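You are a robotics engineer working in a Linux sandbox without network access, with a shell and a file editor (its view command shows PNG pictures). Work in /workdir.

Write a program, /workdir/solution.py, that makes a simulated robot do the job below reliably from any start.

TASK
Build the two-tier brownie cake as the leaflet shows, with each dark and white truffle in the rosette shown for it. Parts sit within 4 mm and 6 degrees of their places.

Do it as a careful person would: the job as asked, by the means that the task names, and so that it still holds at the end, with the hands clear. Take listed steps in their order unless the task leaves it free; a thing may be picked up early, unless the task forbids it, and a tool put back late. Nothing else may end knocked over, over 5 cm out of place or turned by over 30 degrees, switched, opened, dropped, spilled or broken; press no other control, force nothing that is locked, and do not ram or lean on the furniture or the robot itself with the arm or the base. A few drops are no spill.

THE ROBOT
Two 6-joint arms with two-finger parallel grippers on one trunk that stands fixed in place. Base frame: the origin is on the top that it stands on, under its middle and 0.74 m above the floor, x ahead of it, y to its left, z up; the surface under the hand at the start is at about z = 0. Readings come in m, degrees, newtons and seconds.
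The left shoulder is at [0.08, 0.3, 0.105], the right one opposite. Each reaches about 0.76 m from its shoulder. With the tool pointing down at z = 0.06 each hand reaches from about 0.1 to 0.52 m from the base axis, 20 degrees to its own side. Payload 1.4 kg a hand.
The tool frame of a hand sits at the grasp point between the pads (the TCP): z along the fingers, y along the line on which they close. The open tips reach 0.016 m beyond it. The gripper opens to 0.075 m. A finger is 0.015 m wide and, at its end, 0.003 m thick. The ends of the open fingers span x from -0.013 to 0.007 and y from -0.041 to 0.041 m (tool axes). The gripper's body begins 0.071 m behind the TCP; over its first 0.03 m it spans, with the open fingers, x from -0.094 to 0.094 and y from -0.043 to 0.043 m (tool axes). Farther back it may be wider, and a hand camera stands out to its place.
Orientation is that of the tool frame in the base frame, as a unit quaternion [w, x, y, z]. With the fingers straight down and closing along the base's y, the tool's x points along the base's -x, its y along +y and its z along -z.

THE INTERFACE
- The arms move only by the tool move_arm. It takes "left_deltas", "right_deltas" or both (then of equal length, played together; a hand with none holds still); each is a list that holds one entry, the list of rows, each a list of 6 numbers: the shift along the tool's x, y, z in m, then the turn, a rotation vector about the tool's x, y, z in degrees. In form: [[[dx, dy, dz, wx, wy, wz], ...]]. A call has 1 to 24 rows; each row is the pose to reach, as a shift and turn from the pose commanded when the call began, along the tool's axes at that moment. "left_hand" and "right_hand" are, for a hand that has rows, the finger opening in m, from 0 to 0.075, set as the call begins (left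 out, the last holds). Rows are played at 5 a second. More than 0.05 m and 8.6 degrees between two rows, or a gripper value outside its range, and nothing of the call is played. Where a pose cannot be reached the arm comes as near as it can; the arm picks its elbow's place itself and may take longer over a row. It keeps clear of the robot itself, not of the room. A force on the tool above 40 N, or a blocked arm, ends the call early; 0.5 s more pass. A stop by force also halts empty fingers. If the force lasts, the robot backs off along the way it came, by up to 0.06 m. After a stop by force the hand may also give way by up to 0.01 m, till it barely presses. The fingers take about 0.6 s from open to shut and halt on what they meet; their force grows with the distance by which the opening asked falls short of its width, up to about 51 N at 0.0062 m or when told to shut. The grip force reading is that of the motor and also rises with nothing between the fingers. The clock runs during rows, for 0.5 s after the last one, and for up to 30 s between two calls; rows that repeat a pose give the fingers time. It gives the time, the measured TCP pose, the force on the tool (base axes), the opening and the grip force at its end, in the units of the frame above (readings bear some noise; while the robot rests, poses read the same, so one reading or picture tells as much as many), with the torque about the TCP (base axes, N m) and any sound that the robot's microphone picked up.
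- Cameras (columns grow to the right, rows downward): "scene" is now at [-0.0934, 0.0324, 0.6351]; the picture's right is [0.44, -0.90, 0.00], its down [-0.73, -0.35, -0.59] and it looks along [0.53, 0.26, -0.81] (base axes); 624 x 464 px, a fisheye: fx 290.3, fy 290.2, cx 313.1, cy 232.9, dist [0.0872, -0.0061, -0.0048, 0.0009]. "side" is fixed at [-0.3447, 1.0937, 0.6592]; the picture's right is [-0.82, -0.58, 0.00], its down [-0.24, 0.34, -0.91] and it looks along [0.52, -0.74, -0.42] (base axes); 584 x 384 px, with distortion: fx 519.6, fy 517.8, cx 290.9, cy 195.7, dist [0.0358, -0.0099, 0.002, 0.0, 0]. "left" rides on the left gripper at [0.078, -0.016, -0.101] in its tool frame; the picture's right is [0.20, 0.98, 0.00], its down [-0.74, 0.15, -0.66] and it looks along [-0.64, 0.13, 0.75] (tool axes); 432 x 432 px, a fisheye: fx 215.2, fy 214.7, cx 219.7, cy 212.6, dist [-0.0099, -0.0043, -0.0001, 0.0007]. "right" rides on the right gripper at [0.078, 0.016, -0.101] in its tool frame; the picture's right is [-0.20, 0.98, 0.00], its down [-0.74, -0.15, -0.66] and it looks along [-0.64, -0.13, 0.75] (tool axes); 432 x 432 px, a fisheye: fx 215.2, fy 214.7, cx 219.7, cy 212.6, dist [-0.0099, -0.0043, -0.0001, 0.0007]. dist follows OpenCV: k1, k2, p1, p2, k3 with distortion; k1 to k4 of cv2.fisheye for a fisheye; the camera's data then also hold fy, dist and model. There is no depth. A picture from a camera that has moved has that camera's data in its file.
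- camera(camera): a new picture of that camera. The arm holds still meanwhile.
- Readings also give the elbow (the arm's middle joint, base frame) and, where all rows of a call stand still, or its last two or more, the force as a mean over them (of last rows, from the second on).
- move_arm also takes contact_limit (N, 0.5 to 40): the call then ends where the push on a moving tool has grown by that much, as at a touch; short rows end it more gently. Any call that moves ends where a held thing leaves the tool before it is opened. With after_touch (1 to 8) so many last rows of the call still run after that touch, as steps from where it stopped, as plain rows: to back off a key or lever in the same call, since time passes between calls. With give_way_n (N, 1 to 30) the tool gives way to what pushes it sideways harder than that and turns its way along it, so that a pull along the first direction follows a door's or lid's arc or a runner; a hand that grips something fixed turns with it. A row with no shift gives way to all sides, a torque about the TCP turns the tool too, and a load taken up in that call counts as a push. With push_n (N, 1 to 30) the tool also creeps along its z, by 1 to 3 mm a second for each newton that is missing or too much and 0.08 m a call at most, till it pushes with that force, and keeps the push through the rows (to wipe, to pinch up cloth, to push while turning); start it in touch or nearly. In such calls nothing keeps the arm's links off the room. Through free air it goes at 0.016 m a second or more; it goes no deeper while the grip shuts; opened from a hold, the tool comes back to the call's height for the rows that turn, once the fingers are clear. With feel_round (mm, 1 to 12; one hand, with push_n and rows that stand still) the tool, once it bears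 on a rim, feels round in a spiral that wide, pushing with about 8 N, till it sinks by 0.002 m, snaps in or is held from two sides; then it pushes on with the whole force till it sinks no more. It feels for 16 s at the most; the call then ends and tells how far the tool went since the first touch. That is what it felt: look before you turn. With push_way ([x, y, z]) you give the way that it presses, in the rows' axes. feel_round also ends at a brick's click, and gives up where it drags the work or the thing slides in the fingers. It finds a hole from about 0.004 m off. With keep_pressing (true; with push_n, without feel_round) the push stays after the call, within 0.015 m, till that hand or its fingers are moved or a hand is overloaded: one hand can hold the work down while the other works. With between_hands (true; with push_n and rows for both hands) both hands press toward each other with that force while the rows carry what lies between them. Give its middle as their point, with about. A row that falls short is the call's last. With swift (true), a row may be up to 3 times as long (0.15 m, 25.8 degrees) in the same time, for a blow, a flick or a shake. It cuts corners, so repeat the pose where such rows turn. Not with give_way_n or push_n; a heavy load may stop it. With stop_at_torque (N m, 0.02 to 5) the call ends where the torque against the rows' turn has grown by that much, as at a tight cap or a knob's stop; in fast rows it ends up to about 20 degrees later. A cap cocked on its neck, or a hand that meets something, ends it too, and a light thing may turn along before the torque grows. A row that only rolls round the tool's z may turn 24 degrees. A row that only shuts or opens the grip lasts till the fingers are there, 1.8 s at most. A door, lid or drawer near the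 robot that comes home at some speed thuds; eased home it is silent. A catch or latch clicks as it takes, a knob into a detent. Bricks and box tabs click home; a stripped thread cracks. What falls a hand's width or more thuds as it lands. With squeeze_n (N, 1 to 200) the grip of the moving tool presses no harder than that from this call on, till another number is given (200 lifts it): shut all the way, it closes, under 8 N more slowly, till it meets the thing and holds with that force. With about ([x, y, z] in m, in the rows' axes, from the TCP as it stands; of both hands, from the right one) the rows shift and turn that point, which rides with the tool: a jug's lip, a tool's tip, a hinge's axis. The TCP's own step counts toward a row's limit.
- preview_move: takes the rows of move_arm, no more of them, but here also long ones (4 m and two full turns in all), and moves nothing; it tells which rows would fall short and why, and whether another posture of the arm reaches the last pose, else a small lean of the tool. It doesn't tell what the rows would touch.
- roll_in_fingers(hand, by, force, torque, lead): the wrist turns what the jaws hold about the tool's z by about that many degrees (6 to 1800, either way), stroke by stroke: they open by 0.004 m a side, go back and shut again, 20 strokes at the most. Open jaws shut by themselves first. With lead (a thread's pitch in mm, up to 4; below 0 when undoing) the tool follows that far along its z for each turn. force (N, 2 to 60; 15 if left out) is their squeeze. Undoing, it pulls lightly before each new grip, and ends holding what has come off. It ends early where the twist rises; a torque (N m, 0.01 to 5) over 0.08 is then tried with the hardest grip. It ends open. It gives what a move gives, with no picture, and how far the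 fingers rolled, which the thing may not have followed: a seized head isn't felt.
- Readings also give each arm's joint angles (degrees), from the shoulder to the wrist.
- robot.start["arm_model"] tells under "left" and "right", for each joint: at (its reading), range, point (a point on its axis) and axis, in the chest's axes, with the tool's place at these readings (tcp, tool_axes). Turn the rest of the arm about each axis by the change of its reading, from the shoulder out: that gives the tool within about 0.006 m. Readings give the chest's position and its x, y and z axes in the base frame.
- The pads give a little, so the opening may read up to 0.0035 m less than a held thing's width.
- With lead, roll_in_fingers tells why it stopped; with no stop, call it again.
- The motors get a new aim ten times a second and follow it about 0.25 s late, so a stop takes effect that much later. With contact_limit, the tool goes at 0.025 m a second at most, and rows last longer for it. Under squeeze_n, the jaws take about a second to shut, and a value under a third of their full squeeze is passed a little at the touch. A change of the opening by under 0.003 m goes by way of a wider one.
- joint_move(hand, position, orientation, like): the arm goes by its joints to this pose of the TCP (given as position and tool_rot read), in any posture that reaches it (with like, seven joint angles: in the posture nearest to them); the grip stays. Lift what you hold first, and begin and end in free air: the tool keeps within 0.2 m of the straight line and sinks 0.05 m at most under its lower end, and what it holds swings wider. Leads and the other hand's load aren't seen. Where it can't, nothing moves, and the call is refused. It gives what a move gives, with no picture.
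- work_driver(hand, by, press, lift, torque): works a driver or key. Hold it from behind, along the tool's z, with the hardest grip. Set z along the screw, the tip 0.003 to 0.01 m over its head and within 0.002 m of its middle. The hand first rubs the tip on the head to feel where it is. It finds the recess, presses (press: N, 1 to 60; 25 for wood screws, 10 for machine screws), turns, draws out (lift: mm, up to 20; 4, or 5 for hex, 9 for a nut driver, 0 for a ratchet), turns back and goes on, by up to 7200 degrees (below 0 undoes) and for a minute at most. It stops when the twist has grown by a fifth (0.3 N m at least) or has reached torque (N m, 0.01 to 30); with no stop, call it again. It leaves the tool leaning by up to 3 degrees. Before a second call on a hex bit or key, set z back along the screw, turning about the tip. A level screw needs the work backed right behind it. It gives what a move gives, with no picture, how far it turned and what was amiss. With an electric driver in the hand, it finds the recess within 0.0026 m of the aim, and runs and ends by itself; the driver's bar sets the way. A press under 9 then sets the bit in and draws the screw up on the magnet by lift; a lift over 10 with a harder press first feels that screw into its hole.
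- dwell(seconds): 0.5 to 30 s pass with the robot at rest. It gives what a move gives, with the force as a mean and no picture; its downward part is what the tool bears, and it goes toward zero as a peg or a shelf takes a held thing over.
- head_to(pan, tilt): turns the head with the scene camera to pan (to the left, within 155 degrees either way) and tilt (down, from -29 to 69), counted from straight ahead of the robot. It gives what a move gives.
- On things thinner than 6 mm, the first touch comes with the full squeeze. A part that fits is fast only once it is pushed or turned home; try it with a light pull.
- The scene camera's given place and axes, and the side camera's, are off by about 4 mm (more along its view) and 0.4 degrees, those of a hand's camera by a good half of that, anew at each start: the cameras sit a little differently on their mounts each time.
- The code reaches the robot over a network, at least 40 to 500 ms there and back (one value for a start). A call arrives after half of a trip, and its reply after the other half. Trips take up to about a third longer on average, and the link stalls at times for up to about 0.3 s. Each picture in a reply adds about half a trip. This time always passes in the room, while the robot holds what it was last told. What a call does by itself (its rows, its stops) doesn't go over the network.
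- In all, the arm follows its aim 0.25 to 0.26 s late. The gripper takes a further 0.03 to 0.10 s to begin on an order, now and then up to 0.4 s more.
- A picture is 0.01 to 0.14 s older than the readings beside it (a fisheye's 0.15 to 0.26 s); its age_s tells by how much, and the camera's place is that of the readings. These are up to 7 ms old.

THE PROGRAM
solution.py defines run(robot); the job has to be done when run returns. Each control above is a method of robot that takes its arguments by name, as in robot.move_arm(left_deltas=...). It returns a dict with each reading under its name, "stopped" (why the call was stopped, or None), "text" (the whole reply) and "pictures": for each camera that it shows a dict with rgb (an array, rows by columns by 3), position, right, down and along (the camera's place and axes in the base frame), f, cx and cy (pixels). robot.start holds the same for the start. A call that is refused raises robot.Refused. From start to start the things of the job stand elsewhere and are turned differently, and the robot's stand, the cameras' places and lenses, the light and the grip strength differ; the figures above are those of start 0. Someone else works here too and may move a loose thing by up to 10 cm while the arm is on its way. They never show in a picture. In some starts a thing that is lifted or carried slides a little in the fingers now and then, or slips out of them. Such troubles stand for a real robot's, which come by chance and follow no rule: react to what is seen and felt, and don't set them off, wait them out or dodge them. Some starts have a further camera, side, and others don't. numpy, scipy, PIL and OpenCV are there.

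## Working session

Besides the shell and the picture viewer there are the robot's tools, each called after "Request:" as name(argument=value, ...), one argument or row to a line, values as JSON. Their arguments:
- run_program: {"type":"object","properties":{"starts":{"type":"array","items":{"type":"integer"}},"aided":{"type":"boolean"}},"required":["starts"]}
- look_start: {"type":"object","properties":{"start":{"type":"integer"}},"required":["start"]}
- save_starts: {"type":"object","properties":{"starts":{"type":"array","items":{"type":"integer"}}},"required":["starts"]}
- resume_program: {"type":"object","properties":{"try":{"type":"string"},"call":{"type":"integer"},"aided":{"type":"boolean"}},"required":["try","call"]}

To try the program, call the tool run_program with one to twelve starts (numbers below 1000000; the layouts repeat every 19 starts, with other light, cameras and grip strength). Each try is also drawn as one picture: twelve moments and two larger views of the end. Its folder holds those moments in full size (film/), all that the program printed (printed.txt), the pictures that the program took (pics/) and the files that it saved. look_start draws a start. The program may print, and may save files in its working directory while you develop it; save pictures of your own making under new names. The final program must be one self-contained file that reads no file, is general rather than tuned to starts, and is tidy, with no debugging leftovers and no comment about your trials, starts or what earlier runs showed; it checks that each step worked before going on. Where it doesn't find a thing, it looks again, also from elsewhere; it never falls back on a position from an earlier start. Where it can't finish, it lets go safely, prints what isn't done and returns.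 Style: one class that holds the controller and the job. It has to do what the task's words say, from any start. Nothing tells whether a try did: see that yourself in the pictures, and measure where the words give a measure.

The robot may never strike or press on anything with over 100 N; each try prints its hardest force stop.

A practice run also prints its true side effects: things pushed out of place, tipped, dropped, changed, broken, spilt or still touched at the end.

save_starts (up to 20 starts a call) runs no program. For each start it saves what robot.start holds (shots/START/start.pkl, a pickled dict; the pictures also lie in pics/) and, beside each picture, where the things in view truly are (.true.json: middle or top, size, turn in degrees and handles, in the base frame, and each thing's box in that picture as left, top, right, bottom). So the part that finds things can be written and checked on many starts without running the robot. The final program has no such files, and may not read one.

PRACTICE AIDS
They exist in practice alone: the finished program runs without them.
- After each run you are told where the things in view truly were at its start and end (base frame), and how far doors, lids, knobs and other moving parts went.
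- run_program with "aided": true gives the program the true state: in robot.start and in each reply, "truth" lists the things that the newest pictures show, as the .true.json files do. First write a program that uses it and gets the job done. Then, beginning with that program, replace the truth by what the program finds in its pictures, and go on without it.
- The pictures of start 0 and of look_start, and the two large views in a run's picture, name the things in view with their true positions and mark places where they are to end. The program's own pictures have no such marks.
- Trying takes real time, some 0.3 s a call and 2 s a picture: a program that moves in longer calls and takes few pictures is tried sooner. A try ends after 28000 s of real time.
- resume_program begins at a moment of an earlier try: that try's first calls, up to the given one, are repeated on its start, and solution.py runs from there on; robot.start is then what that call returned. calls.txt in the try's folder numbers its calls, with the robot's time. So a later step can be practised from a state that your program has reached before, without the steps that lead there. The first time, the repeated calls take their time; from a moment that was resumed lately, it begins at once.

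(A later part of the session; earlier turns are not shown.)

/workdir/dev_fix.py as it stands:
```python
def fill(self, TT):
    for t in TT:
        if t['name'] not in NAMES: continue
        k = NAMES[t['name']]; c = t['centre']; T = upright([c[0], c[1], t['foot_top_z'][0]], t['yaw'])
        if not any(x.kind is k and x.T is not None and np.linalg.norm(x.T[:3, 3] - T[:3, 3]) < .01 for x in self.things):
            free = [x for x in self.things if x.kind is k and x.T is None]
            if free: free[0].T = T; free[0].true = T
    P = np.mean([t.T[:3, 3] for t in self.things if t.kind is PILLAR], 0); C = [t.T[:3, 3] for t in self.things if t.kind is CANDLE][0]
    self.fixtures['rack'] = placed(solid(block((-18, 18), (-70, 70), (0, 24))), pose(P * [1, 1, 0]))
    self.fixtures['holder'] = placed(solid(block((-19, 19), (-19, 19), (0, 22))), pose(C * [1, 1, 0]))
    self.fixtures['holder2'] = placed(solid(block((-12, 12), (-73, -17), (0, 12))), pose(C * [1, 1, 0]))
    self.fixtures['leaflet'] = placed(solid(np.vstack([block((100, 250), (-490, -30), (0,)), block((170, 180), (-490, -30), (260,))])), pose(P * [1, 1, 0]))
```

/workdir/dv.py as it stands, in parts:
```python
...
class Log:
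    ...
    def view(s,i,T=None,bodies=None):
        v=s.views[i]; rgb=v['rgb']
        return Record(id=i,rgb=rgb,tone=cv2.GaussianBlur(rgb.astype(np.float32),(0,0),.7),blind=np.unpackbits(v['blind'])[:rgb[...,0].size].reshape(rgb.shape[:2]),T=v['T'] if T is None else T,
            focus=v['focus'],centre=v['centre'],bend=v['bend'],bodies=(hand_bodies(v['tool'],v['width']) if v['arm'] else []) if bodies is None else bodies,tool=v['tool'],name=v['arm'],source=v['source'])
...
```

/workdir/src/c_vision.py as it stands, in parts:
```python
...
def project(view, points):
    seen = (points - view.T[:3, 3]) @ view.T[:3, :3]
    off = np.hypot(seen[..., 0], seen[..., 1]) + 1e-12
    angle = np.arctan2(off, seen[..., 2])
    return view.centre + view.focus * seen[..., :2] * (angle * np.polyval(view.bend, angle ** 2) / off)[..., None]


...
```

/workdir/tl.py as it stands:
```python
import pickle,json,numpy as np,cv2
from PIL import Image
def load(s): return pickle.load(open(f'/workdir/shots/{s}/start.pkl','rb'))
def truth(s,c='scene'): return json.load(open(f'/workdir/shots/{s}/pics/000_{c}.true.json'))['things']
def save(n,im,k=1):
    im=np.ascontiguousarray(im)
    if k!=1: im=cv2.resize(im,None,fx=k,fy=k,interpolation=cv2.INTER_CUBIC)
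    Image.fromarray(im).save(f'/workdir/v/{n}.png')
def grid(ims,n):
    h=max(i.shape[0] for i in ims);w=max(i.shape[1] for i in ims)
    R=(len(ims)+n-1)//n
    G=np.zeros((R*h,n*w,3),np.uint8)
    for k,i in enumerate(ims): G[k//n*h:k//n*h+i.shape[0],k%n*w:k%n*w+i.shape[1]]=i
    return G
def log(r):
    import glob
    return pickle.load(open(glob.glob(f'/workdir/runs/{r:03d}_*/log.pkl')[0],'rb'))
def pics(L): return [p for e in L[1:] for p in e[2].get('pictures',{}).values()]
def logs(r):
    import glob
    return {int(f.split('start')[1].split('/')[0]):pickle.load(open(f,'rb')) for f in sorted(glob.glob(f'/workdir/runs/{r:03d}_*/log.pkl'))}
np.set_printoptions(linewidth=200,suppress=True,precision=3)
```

Request:
run_program(
  starts=[0,6,9],
  aided=true,
)

```text
start 0: the program ran to its end; ended at 993 s after 471 calls; force stops 0; side effects: pc low is still touched; picture: runs/013_start0/film.png
truly, at the start (base frame, m): glazed brownie cake middle [0.278, 0.141, 0.031], turned -98.0 degrees; cake pillar middle [0.46, 0.46, 0.052], turned -90.0 degrees; cake pillar middle [0.46, 0.415, 0.052], turned -90.0 degrees; cake pillar middle [0.46, 0.37, 0.052], turned -90.0 degrees; tier plate middle [0.352, 0.395, 0.031], turned -60.0 degrees; brownie layer middle [0.222, 0.36, 0.01], turned -162.0 degrees; coffee sponge layer middle [0.491, -0.322, 0.01], turned -63.0 degrees; iced top layer middle [0.316, -0.224, 0.013], turned -119.0 degrees; pink candle middle [0.385, -0.195, 0.039], turned -90.0 degrees; chocolate plaque middle [0.385, -0.244, 0.022], turned -90.0 degrees; dark truffle middle [0.323, -0.133, 0.011], turned 53.0 degrees; white truffle middle [0.438, -0.174, 0.011], turned 134.0 degrees; dark truffle middle [0.397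, -0.024, 0.011], turned -97.0 degrees; white truffle middle [0.533, -0.089, 0.011], turned -69.0 degrees; dark truffle middle [0.255, -0.026, 0.011], turned -95.0 degrees; white truffle middle [0.108, -0.089, 0.011], turned 138.0 degrees
truly, at the end (base frame, m): glazed brownie cake middle [0.279, 0.141, 0.031], turned -98.0 degrees; cake pillar middle [0.311, 0.136, 0.064], turned -175.0 degrees; cake pillar middle [0.266, 0.172, 0.064], turned 168.0 degrees; cake pillar middle [0.258, 0.115, 0.064], turned -134.0 degrees; tier plate middle [0.279, 0.131, 0.139], turned -110.0 degrees; brownie layer middle [0.279, 0.134, 0.182], turned 68.0 degrees; coffee sponge layer middle [0.491, -0.322, 0.01], turned -63.0 degrees; iced top layer middle [0.316, -0.224, 0.013], turned -119.0 degrees; pink candle middle [0.385, -0.195, 0.039], turned -90.0 degrees; chocolate plaque middle [0.193, 0.152, 0.07], turned -98.0 degrees; dark truffle middle [0.207, 0.113, 0.063], turned 67.0 degrees; white truffle middle [0.268, 0.067, 0.063], turned 173.0 degrees; dark truffle middle [0.289, 0.216, 0.063], turned -52.0 degrees; white truffle middle [0.22, 0.188, 0.063], turned -27.0 degrees; dark truffle middle [0.338, 0.094, 0.063], turned -85.0 degrees; white truffle middle [0.05, -0.074, 0.011], turned 142.0 degrees
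r [ 0.37  0.96 13.38]
[435 926s]   lu [-3.09 -0.81  0.   -1.11 -1.62 -0.26] h 6.9 [ 0.    1.48  0.    0.5  -2.01 -4.62]
[436 928s]   lu [-1.97  0.92  0.   -1.42 -1.3   4.74] h 6.9 [-0.    1.45  0.    0.43  0.    0.39]
[437 929s]   lu [-1.1   1.34  0.   -1.33 -1.6   4.56] h 7.3 [-0.    1.56  0.    0.36  0.   -0.48]
[438 931s]   lu [-0.1   0.64  0.   -1.63 -1.97  4.97] h 7.6 [-0.   -1.    2.66 -2.43  0.   -0.46]
[439 933s]   lu [ 1.05  0.51  0.   -0.14  0.27  5.75] h 5.8 [ 0.    1.35  0.   -0.08  0.   -1.01]
[440 934s]   lu [ 0.78  0.02  0.   -0.29  0.57  6.48] h 6.2 [ 0.    1.48 -0.   -0.31  1.41  4.58]
[442 938s] sunk [ 2.73 -3.71 11.34]
[442 938s] blocked [ 2.73 -3.71 11.34]
[444 940s] load [-0.33 -0.63 -0.76 -0.11  2.4   0.17] score 0.32 share 0.74 w 8.9 TRUE [-3. -3. -1.] tilt 3
[444 940s] see cake [ 0.19  0.2   0.22 -0.03 -0.04 -0.11] score 0.89 share 0.28 chi 3
[444 940s] hover [ 0.38 -0.91 14.9 ]
[444 940s]   lu [ 0.56 -1.05  0.   -1.13 -2.22  0.07] h 8.4 [-0.   -0.49  2.44 -2.58  0.    0.54]
[445 942s]   lu [-0.12 -1.05  0.    0.01 -0.55 -0.53] h 7.3 [-0.    1.71  0.   -0.13  0.    0.92]
[446 944s]   lu [ 0.93 -2.12 -0.    0.13 -0.55 -1.61] h 6.4 [-0.    1.58  0.   -0.44  0.    1.2 ]
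[447 945s]   lu [ 1.14 -0.89  0.    0.6  -0.75 -2.75] h 6.5 [ 0.    1.58  0.   -0.31  0.    0.  ]
[448 947s]   lu [ 0.98 -0.86  0.    0.61 -0.71 -2.76] h 6.5 [-0.    1.57  0.   -0.28  0.    0.1 ]
[449 948s]   lu [ 1.2  -0.91  0.    0.66 -0.71 -2.85] h 6.4 [ 0.    1.55  0.   -0.32  0.    0.  ]
[451 952s] sunk [ 6.24 -5.35 10.52]
[451 952s] blocked [ 6.24 -5.35 10.52]
[451 952s] seat [ 6.24 -5.35 10.52]
[456 958s] CHECK tier plate None score 0.28 TRUE [  1. -15.   6.] tilt 10
[456 958s] === brownie layer left pitch 16.0 cost 6.1 [-19.21 -23.57 135.69  62.87 103.14  72.24]
[459 968s] see brownie layer [-0.03  1.26 -0.46  0.11 -0.01  0.06] score 0.94 share 1.00 chi 6
[461 970s] see brownie layer [-0.02  1.17 -0.4   0.04 -0.03  0.08] score 0.94 share 1.00 chi 4
[463 975s] at grasp [-0.95 -0.49 -0.02 -0.03 -0.08  0.09]
[464 977s] width 56.7
[469 990s] load [-1.88  0.84  1.24 -0.42 -1.48  0.03] score 0.79 share 0.81 w 56.7 TRUE [-4. -3.  2.] tilt 0
[469 990s] see tier plate [ 3.52 -8.7   1.64  0.26 -0.02  0.33] score 0.58 share 0.64 chi -1
[471 992s] load [-1.61  0.99  0.94 -0.49 -1.14  0.05] score 0.77 share 0.81 w 56.7 TRUE [-3. -3.  2.] tilt 1
[471 992s] see tier plate None score 0.47 share 0.62 chi -1
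[471 992s] TROUBLE the tier plate is not where it was
[471 992s] cpu 27

start 6: the program ran to its end; ended at 967 s after 518 calls; force stops 0; side effects: none; picture: runs/013_start6/film.png
truly, at the start (base frame, m): glazed brownie cake middle [0.252, 0.06, 0.031], turned -95.0 degrees; cake pillar middle [0.36, 0.36, 0.052], turned -90.0 degrees; cake pillar middle [0.36, 0.315, 0.052], turned -90.0 degrees; cake pillar middle [0.36, 0.27, 0.052], turned -90.0 degrees; tier plate middle [0.215, 0.266, 0.031], turned 87.0 degrees; brownie layer middle [0.455, 0.372, 0.01], turned 163.0 degrees; coffee sponge layer middle [0.51, -0.272, 0.01], turned 52.0 degrees; iced top layer middle [0.383, -0.347, 0.013], turned 58.0 degrees; pink candle middle [0.285, -0.295, 0.039], turned -90.0 degrees; chocolate plaque middle [0.285, -0.344, 0.022], turned -90.0 degrees; dark truffle middle [0.063, -0.051, 0.011], turned 21.0 degrees; white truffle middle [0.237, -0.184, 0.011], turned -96.0 degrees; dark truffle middle [0.042, 0.135, 0.011], turned 69.0 degrees; white truffle middle [0.34, -0.267, 0.011], turned 4.0 degrees; dark truffle middle [0.313, -0.102, 0.011], turned 63.0 degrees; white truffle middle [0.336, -0.201, 0.011], turned 19.0 degrees
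truly, at the end (base frame, m): glazed brownie cake middle [0.252, 0.06, 0.031], turned -95.0 degrees; cake pillar middle [0.285, 0.058, 0.064], turned 176.0 degrees; cake pillar middle [0.232, 0.033, 0.064], turned -149.0 degrees; cake pillar middle [0.237, 0.09, 0.064], turned -73.0 degrees; tier plate middle [0.248, 0.061, 0.133], turned 104.0 degrees; brownie layer middle [0.249, 0.061, 0.126], turned -173.0 degrees; coffee sponge layer middle [0.248, 0.06, 0.146], turned 99.0 degrees; iced top layer middle [0.247, 0.061, 0.169], turned 113.0 degrees; pink candle middle [0.247, 0.062, 0.199], turned -66.0 degrees; chocolate plaque middle [0.165, 0.072, 0.07], turned -95.0 degrees; dark truffle middle [0.182, 0.028, 0.063], turned -54.0 degrees; white truffle middle [0.245, -0.016, 0.063], turned -55.0 degrees; dark truffle middle [0.258, 0.135, 0.063], turned 108.0 degrees; white truffle middle [0.32, 0.093, 0.063], turned 64.0 degrees; dark truffle middle [0.314, 0.017, 0.063], turned 40.0 degrees; white truffle middle [0.19, 0.104, 0.063], turned 94.0 degrees
re 0.86 share 0.51 chi -1
[474 889s] hover [-0.14  0.33 10.6 ]
[474 889s]   lu [-0.14 -0.89  0.    1.25 -0.7   0.05] h 3.6 [ 0.   -1.48  3.11 -2.56  0.   -0.32]
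[475 890s]   lu [ 0.24  1.51  0.    0.05  0.15 -0.27] h 2.2 [-0.    0.38  0.   -0.3   0.    0.54]
[476 892s]   lu [ 0.08  0.55  0.   -0.18  0.11  0.09] h 3.2 [-0.    0.49  0.   -0.11  0.    0.2 ]
[477 893s]   lu [ 0.12  0.52  0.   -0.19  0.11  0.14] h 3.3 [ 0.    0.5   0.   -0.11  0.    0.14]
[478 894s]   lu [ 0.21  0.52  0.   -0.19  0.1   0.13] h 3.3 [-0.    0.51  0.   -0.12  0.    0.  ]
[479 896s]   lu [ 0.31  0.51  0.   -0.2   0.1   0.13] h 3.4 [-0.    0.52  0.   -0.13  0.    0.  ]
[481 899s] sunk [0.3  0.88 3.2 ]
[482 900s]   down [1.06 1.25 0.4 ]
[483 902s]   down [1.25 2.06 0.09]
[483 902s] seat [1.25 2.06 0.09]
[488 907s] CHECK iced top layer [ 1.66  1.27 -0.32 -0.47 -0.27 -0.23] score 0.78 TRUE [ 7.  1. -1.] tilt 0
[488 907s] === candle right pitch 32.0 cost 3.8 [-13.51 -20.8  124.29  63.84  59.88 -68.8 ]
[491 917s] see candle [ 1.2   0.74  0.15 -0.7   0.32  0.  ] score 1.00 share 0.69 chi 2
[493 919s] see candle [ 0.89  0.92  0.15 -0.63  0.17 -0.  ] score 1.00 share 0.68 chi 1
[495 922s] at grasp [ 0.12 -0.78 -0.62 -0.11 -0.1  -0.14]
[496 924s] width 9.3
[501 937s] load [-2.62 -0.51  0.6  -0.06 -2.09  0.13] score 1.00 share 0.49 w 9.3 TRUE [ 5. -2. -0.] tilt 3
[501 937s] see iced top layer [ 2.12  2.96 -1.69  0.36 -0.17 -0.29] score 0.90 share 0.81 chi -1
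[503 940s] load [-2.18 -0.48  0.22  0.02 -1.56  0.06] score 0.98 share 0.49 w 9.3 TRUE [ 5. -2. -0.] tilt 0
[503 940s] see iced top layer [ 2.04  3.04 -1.26  0.31 -0.08  0.18] score 0.93 share 0.69 chi -1
[503 940s] hover [ 1.12 -0.93 17.36]
[503 940s]   lu [-1.86 -0.49  0.    1.8  -0.67  0.6 ] h 7.4 [-0.   -2.17  5.09 -3.86  0.    1.24]
[504 941s]   lu [ 0.38  1.04  0.   -0.04 -0.3   1.59] h 5.5 [ 0.    0.85 -0.   -0.21  0.    0.11]
[505 943s]   lu [ 0.76  1.5  -0.   -0.07 -0.3   1.59] h 4.4 [ 0.    0.73  0.   -0.32  0.    0.  ]
[506 944s]   lu [ 0.3   0.77  0.   -0.27 -0.16  1.64] h 5.0 [ 0.    0.77 -0.   -0.16  0.    0.06]
[507 945s]   lu [ 0.51  0.6   0.   -0.27 -0.15  1.62] h 5.0 [ 0.    0.76  0.   -0.14  0.   -0.16]
[508 947s]   lu [-0.06 -0.49  0.   -0.47 -0.04  1.61] h 6.3 [-0.    0.81  0.11  0.    0.   -0.16]
[510 950s] sunk [0.53 0.52 5.46]
[511 952s]   down [-0.62  0.64 -2.98]
[511 952s] seat [-0.62  0.64 -2.98]
[516 957s] CHECK candle [-1.65 -2.13 -2.24  0.03 -0.02 -0.04] score 0.92 TRUE [ 5. -1. -3.] tilt 0
[518 967s] cpu 28

start 9: the program ran to its end; ended at 811 s after 420 calls; force stops 0; side effects: pc plate is still touched; picture: runs/013_start9/film.png
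truly, at the start (base frame, m): glazed brownie cake middle [0.33, -0.05, 0.031], turned -90.0 degrees; cake pillar middle [0.46, 0.26, 0.052], turned -96.0 degrees; cake pillar middle [0.46, 0.215, 0.052], turned -90.0 degrees; cake pillar middle [0.46, 0.17, 0.052], turned -90.0 degrees; tier plate middle [0.12, 0.102, 0.031], turned 114.0 degrees; brownie layer middle [0.261, 0.149, 0.01], turned -79.0 degrees; coffee sponge layer middle [0.498, -0.43, 0.01], turned -26.0 degrees; iced top layer middle [0.26, -0.449, 0.013], turned -30.0 degrees; pink candle middle [0.385, -0.395, 0.039], turned -90.0 degrees; chocolate plaque middle [0.385, -0.444, 0.022], turned -90.0 degrees; dark truffle middle [0.333, -0.326, 0.011], turned -113.0 degrees; white truffle middle [0.331, -0.257, 0.011], turned 32.0 degrees; dark truffle middle [0.522, -0.197, 0.011], turned -78.0 degrees; white truffle middle [0.467, -0.299, 0.011], turned -73.0 degrees; dark truffle middle [0.488, -0.128, 0.011], turned -72.0 degrees; white truffle middle [0.121, -0.026, 0.011], turned -58.0 degrees
truly, at the end (base frame, m): glazed brownie cake middle [0.33, -0.05, 0.031], turned -90.0 degrees; cake pillar middle [0.314, -0.078, 0.064], turned -141.0 degrees; cake pillar middle [0.313, -0.021, 0.064], turned -72.0 degrees; cake pillar middle [0.363, -0.05, 0.064], turned -63.0 degrees; tier plate middle [0.317, 0.053, 0.258], turned 8.0 degrees; brownie layer middle [0.261, 0.149, 0.01], turned -79.0 degrees; coffee sponge layer middle [0.498, -0.43, 0.01], turned -26.0 degrees; iced top layer middle [0.26, -0.449, 0.013], turned -30.0 degrees; pink candle middle [0.385, -0.395, 0.039], turned -90.0 degrees; chocolate plaque middle [0.244, -0.051, 0.07], turned -90.0 degrees; dark truffle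 middle [0.396, -0.089, 0.063], turned -106.0 degrees; white truffle middle [0.395, -0.012, 0.063], turned 56.0 degrees; dark truffle middle [0.264, -0.088, 0.063], turned -40.0 degrees; white truffle middle [0.265, -0.012, 0.063], turned 1.0 degrees; dark truffle middle [0.33, 0.026, 0.063], turned -42.0 degrees; white truffle middle [0.331, -0.126, 0.063], turned -43.0 degrees
6 -0.16 -0.78  0.15] score 0.82 share 0.54 w 4.6 TRUE [-1.  2. -6.] tilt 0
[383 744s] see cake [ 0.36 -0.41  0.19 -0.01  0.02 -0.07] score 0.85 share 0.29 chi 2
[383 744s] hover [ 0.05 -0.43 10.3 ]
[383 744s]   lu [-2.23  0.96  0.    1.13 -0.67 -0.16] h 4.3 [0.32 0.83 0.   0.   0.   1.04]
[384 746s]   lu [-1.47  1.37  0.    1.25 -0.69  0.37] h 6.4 [ 0.4   1.24  0.    0.    0.   -0.33]
[385 747s]   lu [-1.48  1.15  0.    1.34 -0.62 -0.39] h 6.7 [0.34 1.3  0.   0.   0.   0.  ]
[386 749s]   lu [-1.2   0.81  0.    1.6  -0.64 -0.54] h 8.1 [0.23 1.57 0.   0.   0.   0.34]
[387 750s]   lu [-1.2   0.81  0.    1.6  -0.64 -0.54] h 8.2 [0.22 1.59 0.   0.   0.   0.34]
[388 752s]   lu [-0.95  0.72  0.    1.6  -0.61 -0.19] h 8.3 [0.2  1.61 0.   0.   0.   0.11]
[390 756s] sunk [-1.71 -0.12  5.43]
[391 758s]   down [-0.88 -0.11  5.1 ]
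[392 760s]   down [-0.99 -0.35  4.25]
[392 760s] blocked [-0.99 -0.35  4.25]
[394 762s] load [-0.08  1.37  1.71  0.1  -0.27  0.17] score 0.76 share 0.53 w 4.6 TRUE [-0.  2. -6.] tilt 0
[394 762s] see cake [-0.35 -0.09  0.24  0.   -0.   -0.02] score 0.85 share 0.31 chi 1
[394 762s] hover [ 0.31 -2.34 10.17]
[394 762s]   lu [ 1.26  0.7   0.    2.08 -0.63  0.13] h 4.2 [ 0.   -1.29  2.44 -2.47  0.   -0.98]
[395 764s]   lu [ 1.15  3.01  0.    0.68  0.26 -0.69] h 5.5 [ 0.    1.01  0.   -0.72  0.    0.91]
[396 765s]   lu [1.17 1.92 0.   0.29 0.5  0.34] h 5.6 [ 0.    1.05  0.   -0.46  0.    0.  ]
[397 767s]   lu [ 1.18  2.01 -0.    0.3   0.5   0.35] h 5.6 [ 0.    1.05  0.   -0.48  0.    0.  ]
[398 768s]   lu [1.08 1.98 0.   0.28 0.52 0.36] h 5.6 [-0.    1.05 -0.   -0.47  0.    0.09]
[399 770s]   lu [1.02 1.72 0.   0.22 0.58 0.62] h 5.9 [ 0.    1.12  0.   -0.41  0.    0.  ]
[401 774s] sunk [ 0.81 -3.08  5.26]
[402 776s]   down [ 0.67 -2.49  4.44]
[403 778s]   down [ 0.53 -2.39  4.17]
[403 778s] blocked [ 0.53 -2.39  4.17]
[403 778s] seat [ 0.53 -2.39  4.17]
[408 783s] CHECK plaque [ 1.24 -1.12  0.17  0.   -0.01  2.35] score 0.74 TRUE [ 0. -1. -0.] tilt 0
[408 783s] === tier plate right pitch 16.0 cost 1.0 [81.4  24.02 78.63 60.42 89.99 -4.53]
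[410 788s] see tier plate [-0.65  1.96  0.97  0.01  0.08  0.2 ] score 0.90 share 1.00 chi 20
[412 791s] see tier plate [-0.49  1.08  0.9  -0.02  0.08  0.21] score 0.88 share 1.00 chi 12
[415 797s] at grasp [-0.53  0.59 -0.37  0.14  0.02  0.06]
[416 799s] width 8.9
[420 811s] TROUBLE the right arm stopped: row 3 (row 3: joint 4 at its end (1 is at the shoulder); short by 0.013 m and 5.0 degrees)
[420 811s] cpu 22
```

```bash
cd /workdir; cat > t8.py <<'E'
from dv import *
ims=[]
for st in (0,6):
    L=Log(13,st)
    for i,v in L.views.items():
        t=[t for t in v['truth'] if t['name']=='tier plate']
        if t and t[0]['centre'][2]>.2:
            V=L.view(i); c=np.array(t[0]['centre']); u=project(V,c[None])[0]; print(st,i,v['arm'],t[0])
            x,y=np.clip(u.astype(int),110,320); ims.append(cv2.resize(V.rgb[y-110:y+110,x-110:x+110],None,fx=2,fy=2,interpolation=cv2.INTER_CUBIC))
save('m',grid(ims,2))
E
python t8.py; grep -n "=== tier" -A45 runs/013_start6/printed.txt | grep -v " lu " | cut -c1-150
```

```text
0 380 right {'name': 'tier plate', 'centre': [0.329, 0.104, 0.277], 'size': [0.1, 0.1, 0.062], 'yaw': -155.0, 'tilt': 69, 'foot_top_z': [0.209, 0.346]}
0 381 left {'name': 'tier plate', 'centre': [0.329, 0.104, 0.277], 'size': [0.1, 0.1, 0.062], 'yaw': -155.0, 'tilt': 69, 'foot_top_z': [0.209, 0.346]}
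6 366 right {'name': 'tier plate', 'centre': [0.339, 0.111, 0.277], 'size': [0.1, 0.1, 0.062], 'yaw': 42.0, 'tilt': 77, 'foot_top_z': [0.204, 0.35]}
6 367 left {'name': 'tier plate', 'centre': [0.339, 0.111, 0.277], 'size': [0.1, 0.1, 0.062], 'yaw': 42.0, 'tilt': 77, 'foot_top_z': [0.204, 0.35]}
219:[351 645s] === tier plate left pitch 8.0 cost 2.5 [ 18.06 -25.68 127.93  70.07  86.57 -41.17]
220-[355 660s] see tier plate [-0.17 -1.54  0.79  0.03  0.03 -0.04] score 0.79 share 1.00 chi 23
221-[357 662s] see tier plate [-0.22 -0.81  0.58  0.04  0.03 -0.01] score 0.77 share 1.00 chi 10
222-[359 667s] at grasp [-0.41  0.41  0.39  0.12  0.28  0.28]
223-[360 669s] width 9.2
224-[371 698s] load [ 1.74 -0.24 -2.95  0.34  0.26 -0.02] score 0.75 share 0.73 w 9.2 TRUE [ 6.  3. -4.] tilt 1
225-[371 698s] see cake [ 0.2  -0.54  0.47 -0.04  0.03 -0.18] score 0.94 share 0.31 chi 3
226-[373 701s] load [ 1.65 -0.17 -2.84  0.02  0.32  0.03] score 0.79 share 0.74 w 9.2 TRUE [ 7.  4. -3.] tilt 1
227-[373 701s] see cake [ 0.19 -0.11  0.45 -0.01 -0.03 -0.2 ] score 0.92 share 0.32 chi 2
228-[373 701s] hover [ 0.77 -1.17 15.03]
235-[380 711s] sunk [ 0.3  -0.68  3.71]
236-[381 713s]   down [ 0.45 -1.34  3.16]
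237-[381 713s] seat [ 0.45 -1.34  3.16]
238-[386 718s] CHECK tier plate [-0.22 -0.37  4.12  0.6   0.17  0.65] score 0.86 TRUE [ 8.  3. -0.] tilt 0
239-[386 718s] === brownie layer left pitch 24.0 cost 3.0 [-10.84  13.69 103.13  37.13  87.35  -7.62]
240-[389 726s] see brownie layer None score 0.07 share 1.00 chi -1
241-[389 726s] TROUBLE the brownie layer is not where it was
242-[392 733s] moved brownie layer [520. 334.   0.]
243-[392 733s] scene cak:0.97 bro:0.98 cof:0.98 ice:0.95 can:1.00
244-[392 733s] === brownie layer left pitch 32.0 cost 7.0 [-10.94  37.79  67.85  67.79  60.93 -78.2 ]
245-[395 744s] see brownie layer [ 0.41 -0.55 -0.58 -0.05  0.04  0.16] score 0.86 share 1.00 chi 5
246-[397 746s] see brownie layer [ 0.57 -0.69 -0.5   0.02 -0.02  0.24] score 0.86 share 1.00 chi 4
247-[399 749s] at grasp [-0.05  1.09  0.48  0.15 -0.17  0.21]
248-[400 751s] width 58.5
249-[406 771s] load [-0.73 -0.06 -3.04  0.12  0.95 -0.06] score 0.79 share 0.88 w 58.5 TRUE [ 5.  4. -1.] tilt 2
250-[406 771s] see tier plate [-0.06  0.75  3.31  0.31  0.24  0.99] score 0.78 share 0.93 chi -1
251-[408 773s] load [-0.73 -0.1  -3.01  0.23  0.97 -0.14] score 0.81 share 0.88 w 58.5 TRUE [ 5.  4. -1.] tilt 1
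252-[408 773s] see tier plate [ 0.18  0.97  3.56  0.34  0.24 -0.75] score 0.82 share 0.81 chi -1
253-[408 773s] hover [-1.9   2.01 53.51]
260-[415 783s] sunk [ 0.06  0.59 39.75]
261-[416 785s]   down [-0.99  0.75 32.1 ]
262-[417 787s]   down [-1.08  0.52 24.45]
263-[418 789s]   down [-1.25  0.05 16.63]
264-[419 790s]   down [-0.28  0.08 10.67]
```

View /workdir/v/m.png

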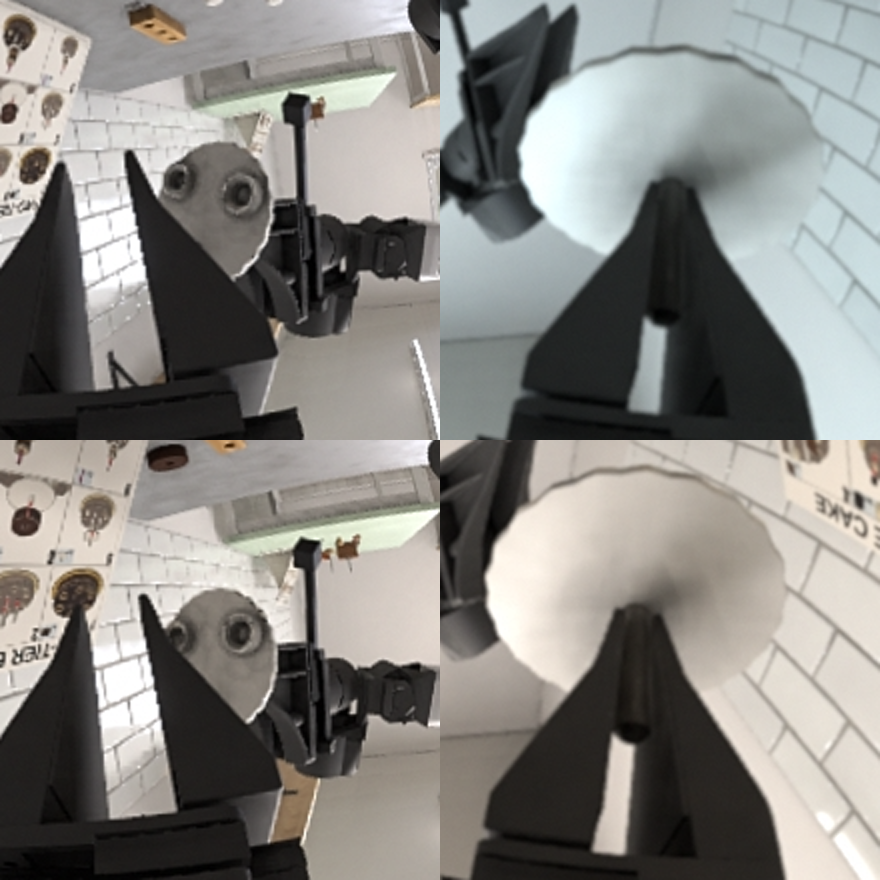

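```bash
cd /workdir; for s in 0 6 9; do echo S$s; grep -E "===|load|blocked|TROUBLE|moved|NO PLAN|CHECK" runs/013_start$s/printed.txt | awk '/load/{if(p)next;p=1} /===/{p=0} {print}' | sed -E 's/ +/ /g; s/score/s/; s/share/h/; s/cost.*//' | cut -c1-110 | head -52; done
```

```text
S0
[26 70s] === pillar left pitch 16.0 
[41 106s] load [-0.56 0.55 -0.54 0.08 -0.94 -0.06] s 0.94 h 0.52 w 14.3 TRUE [-4. -7. -1.] tilt 0
[57 133s] CHECK pillar [-1.07 -0.02 0.61 0.23 -0.05 -0.06] s 0.90 TRUE [-2. -6. -0.] tilt 0
[57 133s] === pillar left pitch 16.0 
[72 170s] load [-1.28 0.14 -1.81 -0.31 0.44 0.11] s 0.84 h 0.52 w 13.9 TRUE [ 3. -6. -2.] tilt 1
[81 185s] blocked [ 6.37 -2.69 35.97]
[95 209s] blocked [ 0.62 -0.57 13.37]
[104 225s] blocked [ 1.4 -0.62 13.31]
[119 250s] CHECK pillar [-0.91 0.09 0.95 0.19 -0.08 -0.04] s 1.00 TRUE [-2. -6. 0.] tilt 0
[119 250s] === pillar left pitch 16.0 
[132 282s] load [-0.69 0.3 -0.26 0.12 -0.83 -0.06] s 0.99 h 0.58 w 14.0 TRUE [-4. -7. -1.] tilt 1
[152 315s] CHECK pillar [-0.68 0.45 1.04 -0.08 -0. -0.05] s 1.00 TRUE [-3. -6. -0.] tilt 0
[152 315s] === white truffle left pitch 8.0 
[155 324s] TROUBLE the white truffle is not where it was
[158 336s] moved white truffle [ 50. -74. 0.]
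[173 380s] === white truffle right pitch 16.0 
[184 404s] load [ 1.01 -0.63 -0.38 0.19 0.68 -0.01] s 0.68 h 0.64 w 22.4 TRUE [-2. -9. -0.] tilt 0
[199 426s] CHECK white truffle [ 0.8 2.53 1.06 -0.01 -0.02 0.23] s 1.00 TRUE [-2. -5. -0.] tilt 0
[199 426s] === dark truffle left pitch 8.0 
[213 465s] load [-1.12 0.52 -0.75 -0.1 -0.65 -0.02] s 0.90 h 0.60 w 22.4 TRUE [-3. -5. 0.] tilt 1
[228 488s] CHECK dark truffle [ 0.51 -1.07 -1.1 0.01 -0.02 -0.16] s 0.80 TRUE [-3. -6. -0.] tilt 0
[228 488s] === white truffle left pitch 0.0 
[234 505s] TROUBLE the left arm stopped: row 4 (row 4: the arm would meet the robot's body; short by 0.007 m a
[239 520s] === white truffle left pitch 0.0 
[244 536s] TROUBLE the left arm stopped: row 1 (row 1: the arm would meet the robot's body; short by 0.011 m a
[249 553s] === dark truffle left pitch 8.0 
[263 590s] load [-1.02 0.52 -0.89 -0.13 -0.84 -0.01] s 0.81 h 0.64 w 23.0 TRUE [-1. -6. -1.] tilt 1
[275 608s] CHECK dark truffle [-0.1 0.21 -0.69 -0. -0.01 0.01] s 0.84 TRUE [-2. -6. -0.] tilt 0
[275 608s] === white truffle right pitch 24.0 
[290 647s] load [ 2.71 -1.11 0.15 0.4 2.13 -0.09] s 0.84 h 0.75 w 22.3 TRUE [-5. -6. -1.] tilt 0
[305 670s] CHECK white truffle [ 2.2 1.23 1.83 -0. -0.01 0.02] s 1.00 TRUE [ 1. -6. 0.] tilt 0
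[305 670s] === dark truffle right pitch 16.0 
[318 700s] load [ 0.07 -0.48 -0.08 -0.02 0.12 0.02] s 0.80 h 0.69 w 22.6 TRUE [-4. -7. -0.] tilt 0
[333 724s] CHECK dark truffle [ 2.35 1.81 -2. 0.02 -0.02 -0.11] s 0.92 TRUE [-4. -5. -0.] tilt 0
[333 724s] === plaque right pitch 16.0 
[346 759s] load [-0.1 -0.94 -0.45 0.25 -0.33 -0.14] s 0.92 h 0.49 w 4.7 TRUE [-2. -6. -1.] tilt 1
[362 784s] CHECK plaque [ 0.58 0.06 0.32 -0.02 -0.12 -0.19] s 1.00 TRUE [-0. -7. 0.] tilt 0
[362 784s] === tier plate left pitch 16.0 
[385 847s] load [ 1.5 0.59 -3.44 0.05 0.19 0. ] s 0.79 h 0.59 w 8.9 TRUE [-1. -5. -4.] tilt 0
[390 856s] blocked [ 2.14 -1.57 10.24]
[399 870s] blocked [ 2.4 -1.82 10.58]
[408 884s] blocked [ 3.39 -1.25 10.14]
[417 899s] blocked [ 2.14 -0.86 10.69]
[426 913s] blocked [ 2.65 -3.34 10.23]
[433 924s] blocked [ 5.58 -0.69 10.42]
[442 938s] blocked [ 2.73 -3.71 11.34]
[451 952s] blocked [ 6.24 -5.35 10.52]
[456 958s] CHECK tier plate None s 0.28 TRUE [ 1. -15. 6.] tilt 10
[456 958s] === brownie layer left pitch 16.0 
[469 990s] load [-1.88 0.84 1.24 -0.42 -1.48 0.03] s 0.79 h 0.81 w 56.7 TRUE [-4. -3. 2.] tilt 0
[471 992s] TROUBLE the tier plate is not where it was
S6
[26 65s] === pillar left pitch 8.0 
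[39 92s] load [-0.97 -0.15 -0.22 0.14 -0.68 -0.02] s 0.98 h 0.55 w 14.1 TRUE [6. 3. 0.] tilt 1
[58 119s] CHECK pillar [-0.35 0.06 0.84 0.04 -0.04 0.05] s 0.98 TRUE [ 7. 0. -0.] tilt 0
[58 119s] === pillar left pitch 8.0 
[69 142s] load [-0.84 0.33 -0.68 -0.26 -0.36 0.04] s 0.98 h 0.54 w 14.1 TRUE [ 7. 2. -0.] tilt 0
[88 168s] CHECK pillar [-0.25 -0.19 0.55 0.03 0. -0.1 ] s 1.00 TRUE [ 8. 0. -0.] tilt 0
[88 168s] === pillar left pitch 8.0 
[102 197s] load [-0.8 -0.31 -0.76 0.24 -0.27 -0.03] s 1.00 h 0.56 w 14.0 TRUE [ 7. 2. -1.] tilt 1
[120 223s] CHECK pillar [-0.08 -0.18 0.64 -0.14 0.15 -0.01] s 0.98 TRUE [8. 1. 0.] tilt 0
[139 275s] === white truffle right pitch 8.0 
[150 296s] load [-0.04 -0.16 -1.55 0.05 0.6 -0.01] s 0.94 h 0.63 w 22.2 TRUE [ 7. -2. -0.] tilt 0
[162 311s] CHECK white truffle [ 0.59 1.47 0.83 -0.01 -0. 0.11] s 0.96 TRUE [ 8. -2. -1.] tilt 0
[162 311s] === dark truffle right pitch 8.0 
[174 335s] load [-0.91 -0.19 -0.6 -0.02 -0.26 0.02] s 0.84 h 0.67 w 22.7 TRUE [ 6. -0. 1.] tilt 0
[189 354s] CHECK dark truffle [ 0.6 -0.59 -0.24 -0. -0. -0.01] s 0.92 TRUE [ 8. -0. 1.] tilt 0
[189 354s] === white truffle right pitch 16.0 
[202 381s] load [-0.96 -0.12 -0.78 0.01 -0.05 -0.01] s 0.89 h 0.65 w 22.5 TRUE [ 6. -1. -1.] tilt 0
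[217 400s] CHECK white truffle [ 1.77 1.45 0.76 -0.01 0.01 0.12] s 0.96 TRUE [8. 0. 0.] tilt 0
[217 400s] === dark truffle left pitch 0.0 
[233 440s] load [-0.07 0.26 -1.02 -0.17 0.28 0.02] s 0.89 h 0.64 w 22.5 TRUE [7. 1. 0.] tilt 1
[248 459s] CHECK dark truffle [-0.72 -0.53 0.64 0.01 0. -0.17] s 0.85 TRUE [ 8. 0. -0.] tilt 0
[248 459s] === white truffle right pitch 8.0 
[264 494s] load [-0.33 -0.05 -0.66 0.1 0.4 -0.02] s 0.97 h 0.67 w 22.6 TRUE [ 7. -2. -0.] tilt 0
[280 515s] CHECK white truffle [0.59 0.92 1.07 0. 0. 0.15] s 0.92 TRUE [ 9. 0. -0.] tilt 0
[280 515s] === dark truffle right pitch 32.0 
[287 531s] TROUBLE the right arm stopped: row 1 (row 1: the arm would meet the robot's body; short by 0.006 m 
[291 541s] === dark truffle right pitch 32.0 
[304 569s] load [-1.29 0.07 -0.48 -0.1 -1.13 0.06] s 0.97 h 0.67 w 22.6 TRUE [ 7. -2. -0.] tilt 0
[319 588s] CHECK dark truffle [ 0.39 2.15 0.18 -0. -0.01 -0.06] s 0.76 TRUE [ 8. -0. -0.] tilt 0
[319 588s] === plaque right pitch 8.0 
[335 624s] load [ 0.78 -0.38 0.49 0.36 0.03 0.07] s 0.52 h 0.46 w 4.5 TRUE [8. 6. 2.] tilt 0
[351 645s] CHECK plaque [-0.11 4.57 0.51 0.02 0.23 -0.91] s 0.89 TRUE [8. 5. 0.] tilt 0
[351 645s] === tier plate left pitch 8.0 
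[371 698s] load [ 1.74 -0.24 -2.95 0.34 0.26 -0.02] s 0.75 h 0.73 w 9.2 TRUE [ 6. 3. -4.] tilt 1
[386 718s] CHECK tier plate [-0.22 -0.37 4.12 0.6 0.17 0.65] s 0.86 TRUE [ 8. 3. -0.] tilt 0
[386 718s] === brownie layer left pitch 24.0 
[389 726s] TROUBLE the brownie layer is not where it was
[392 733s] moved brownie layer [520. 334. 0.]
[392 733s] === brownie layer left pitch 32.0 
[406 771s] load [-0.73 -0.06 -3.04 0.12 0.95 -0.06] s 0.79 h 0.88 w 58.5 TRUE [ 5. 4. -1.] tilt 2
[427 800s] CHECK brownie layer [ 2.49 -1.89 -1.36 0.02 -0.62 -0.16] s 0.73 TRUE [ 7. 3. -1.] tilt 0
[427 800s] === coffee sponge layer right pitch 24.0 
[442 837s] load [-2.08 -0.73 0.26 0.22 -0.36 -0.03] s 0.81 h 0.82 w 56.7 TRUE [4. 0. 1.] tilt 0
[459 859s] CHECK coffee sponge layer [ 0.86 0. -1.15 0.28 0.36 0.12] s 0.90 TRUE [ 7. 1. -1.] tilt 0
[459 859s] === iced top layer right pitch 24.0 
[472 886s] load [-1.42 -0.49 -2.3 -0.07 -0.59 0.13] s 0.52 h 0.88 w 58.5 TRUE [ 5. -0. -2.] tilt 0
[488 907s] CHECK iced top layer [ 1.66 1.27 -0.32 -0.47 -0.27 -0.23] s 0.78 TRUE [ 7. 1. -1.] tilt 0
[488 907s] === candle right pitch 32.0 
[501 937s] load [-2.62 -0.51 0.6 -0.06 -2.09 0.13] s 1.00 h 0.49 w 9.3 TRUE [ 5. -2. -0.] tilt 3
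[516 957s] CHECK candle [-1.65 -2.13 -2.24 0.03 -0.02 -0.04] s 0.92 TRUE [ 5. -1. -3.] tilt 0
S9
[24 69s] === pillar left pitch 16.0 
[36 96s] load [-0.76 -0.28 0.17 -0.38 0.14 0.18] s 0.92 h 0.66 w 14.0 TRUE [-3. 3. 0.] tilt 1
[52 121s] CHECK pillar [ 0.82 -0.67 -0.02 -0. -0. 0.06] s 0.98 TRUE [-0. 1. 0.] tilt 0
[52 121s] === pillar left pitch 8.0 
[63 146s] load [-1.18 -0.03 -0.34 -0.75 0.52 0.18] s 0.95 h 0.75 w 14.2 TRUE [-2. 2. 1.] tilt 1
[82 176s] CHECK pillar [ 0.25 -0.63 0.12 -0.1 0.06 0.25] s 1.00 TRUE [-1. 2. 0.] tilt 0
[82 176s] === pillar left pitch 16.0 
[95 206s] load [-0.78 -0.46 -0.1 -0.39 0.51 0.19] s 0.99 h 0.76 w 14.0 TRUE [-2. 2. -1.] tilt 1
[114 237s] CHECK pillar [ 0.59 -0.36 0.11 -0.03 0.02 -0.1 ] s 0.98 TRUE [-0. 2. -0.] tilt 0
[114 237s] === white truffle left pitch 16.0 
[127 267s] load [-1.03 -0.19 -0.88 0.04 -0.42 0.01] s 0.82 h 0.67 w 22.3 TRUE [-4. 5. -1.] tilt 1
[142 289s] CHECK white truffle [ 2.42 -2.6 0.16 0.01 0.02 -0.04] s 0.96 TRUE [0. 1. 0.] tilt 0
[163 352s] === dark truffle right pitch 8.0 
[175 377s] load [-1.89 0.28 -0.55 -0.08 -0.54 -0.01] s 0.97 h 0.63 w 22.3 TRUE [-2. -1. 0.] tilt 1
[191 401s] CHECK dark truffle [ 1.88 -1.7 -1.06 -0. -0.01 -0.07] s 0.80 TRUE [-0. -2. -0.] tilt 0
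[191 401s] === white truffle right pitch 16.0 
[204 430s] load [-0.69 0.35 -0.06 -0.07 -0.19 -0. ] s 0.92 h 0.64 w 22.3 TRUE [-3. -2. -0.] tilt 1
[219 452s] CHECK white truffle [ 1.35 0.75 0.64 0. -0.01 -0.14] s 0.76 TRUE [-1. -1. 0.] tilt 0
[219 452s] === dark truffle right pitch 16.0 
[230 475s] load [-3.14 0.79 -0.59 -0.24 -1.36 -0.02] s 0.93 h 0.70 w 22.5 TRUE [-3. -2. -0.] tilt 1
[245 497s] CHECK dark truffle [-0.73 0.64 0.92 -0. -0. -0.05] s 0.81 TRUE [-0. -1. -0.] tilt 0
[245 497s] === white truffle right pitch 8.0 
[258 526s] load [ 0.61 0.48 0.33 -0.1 0.53 0. ] s 0.91 h 0.68 w 22.3 TRUE [-2. 0. -2.] tilt 1
[273 548s] CHECK white truffle [ 1.57 2.74 0.45 -0.02 -0. -0.13] s 0.92 TRUE [-0. -0. 0.] tilt 0
[273 548s] === dark truffle right pitch 24.0 
[287 579s] load [-1.51 0.6 0.38 -0.19 -0.45 0.03] s 0.77 h 0.74 w 22.7 TRUE [-2. -0. -1.] tilt 1
[302 601s] CHECK dark truffle [ 1.84 2.28 -1.36 -0. -0.01 0.19] s 0.92 TRUE [-1. -0. -0.] tilt 0
[302 601s] === plaque right pitch 0.0 
[315 634s] load [ 0.3 1.97 1.64 -0.06 0.58 0.01] s 0.82 h 0.53 w 4.6 TRUE [-1. 1. -6.] tilt 2
[326 652s] blocked [-0.16 -0.67 5.78]
[337 670s] blocked [ 0.46 -0.01 5.69]
[348 688s] blocked [-0.55 -1.2 4.77]
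[359 706s] blocked [-0.46 2.32 4.27]
[370 724s] blocked [ 0.01 -0.79 4.76]
[381 742s] blocked [0.56 0.64 4.83]
[392 760s] blocked [-0.99 -0.35 4.25]
[403 778s] blocked [ 0.53 -2.39 4.17]
[408 783s] CHECK plaque [ 1.24 -1.12 0.17 0. -0.01 2.35] s 0.74 TRUE [ 0. -1. -0.] tilt 0
[408 783s] === tier plate right pitch 16.0 
[420 811s] TROUBLE the right arm stopped: row 3 (row 3: joint 4 at its end (1 is at the shoulder); short by 0.
```

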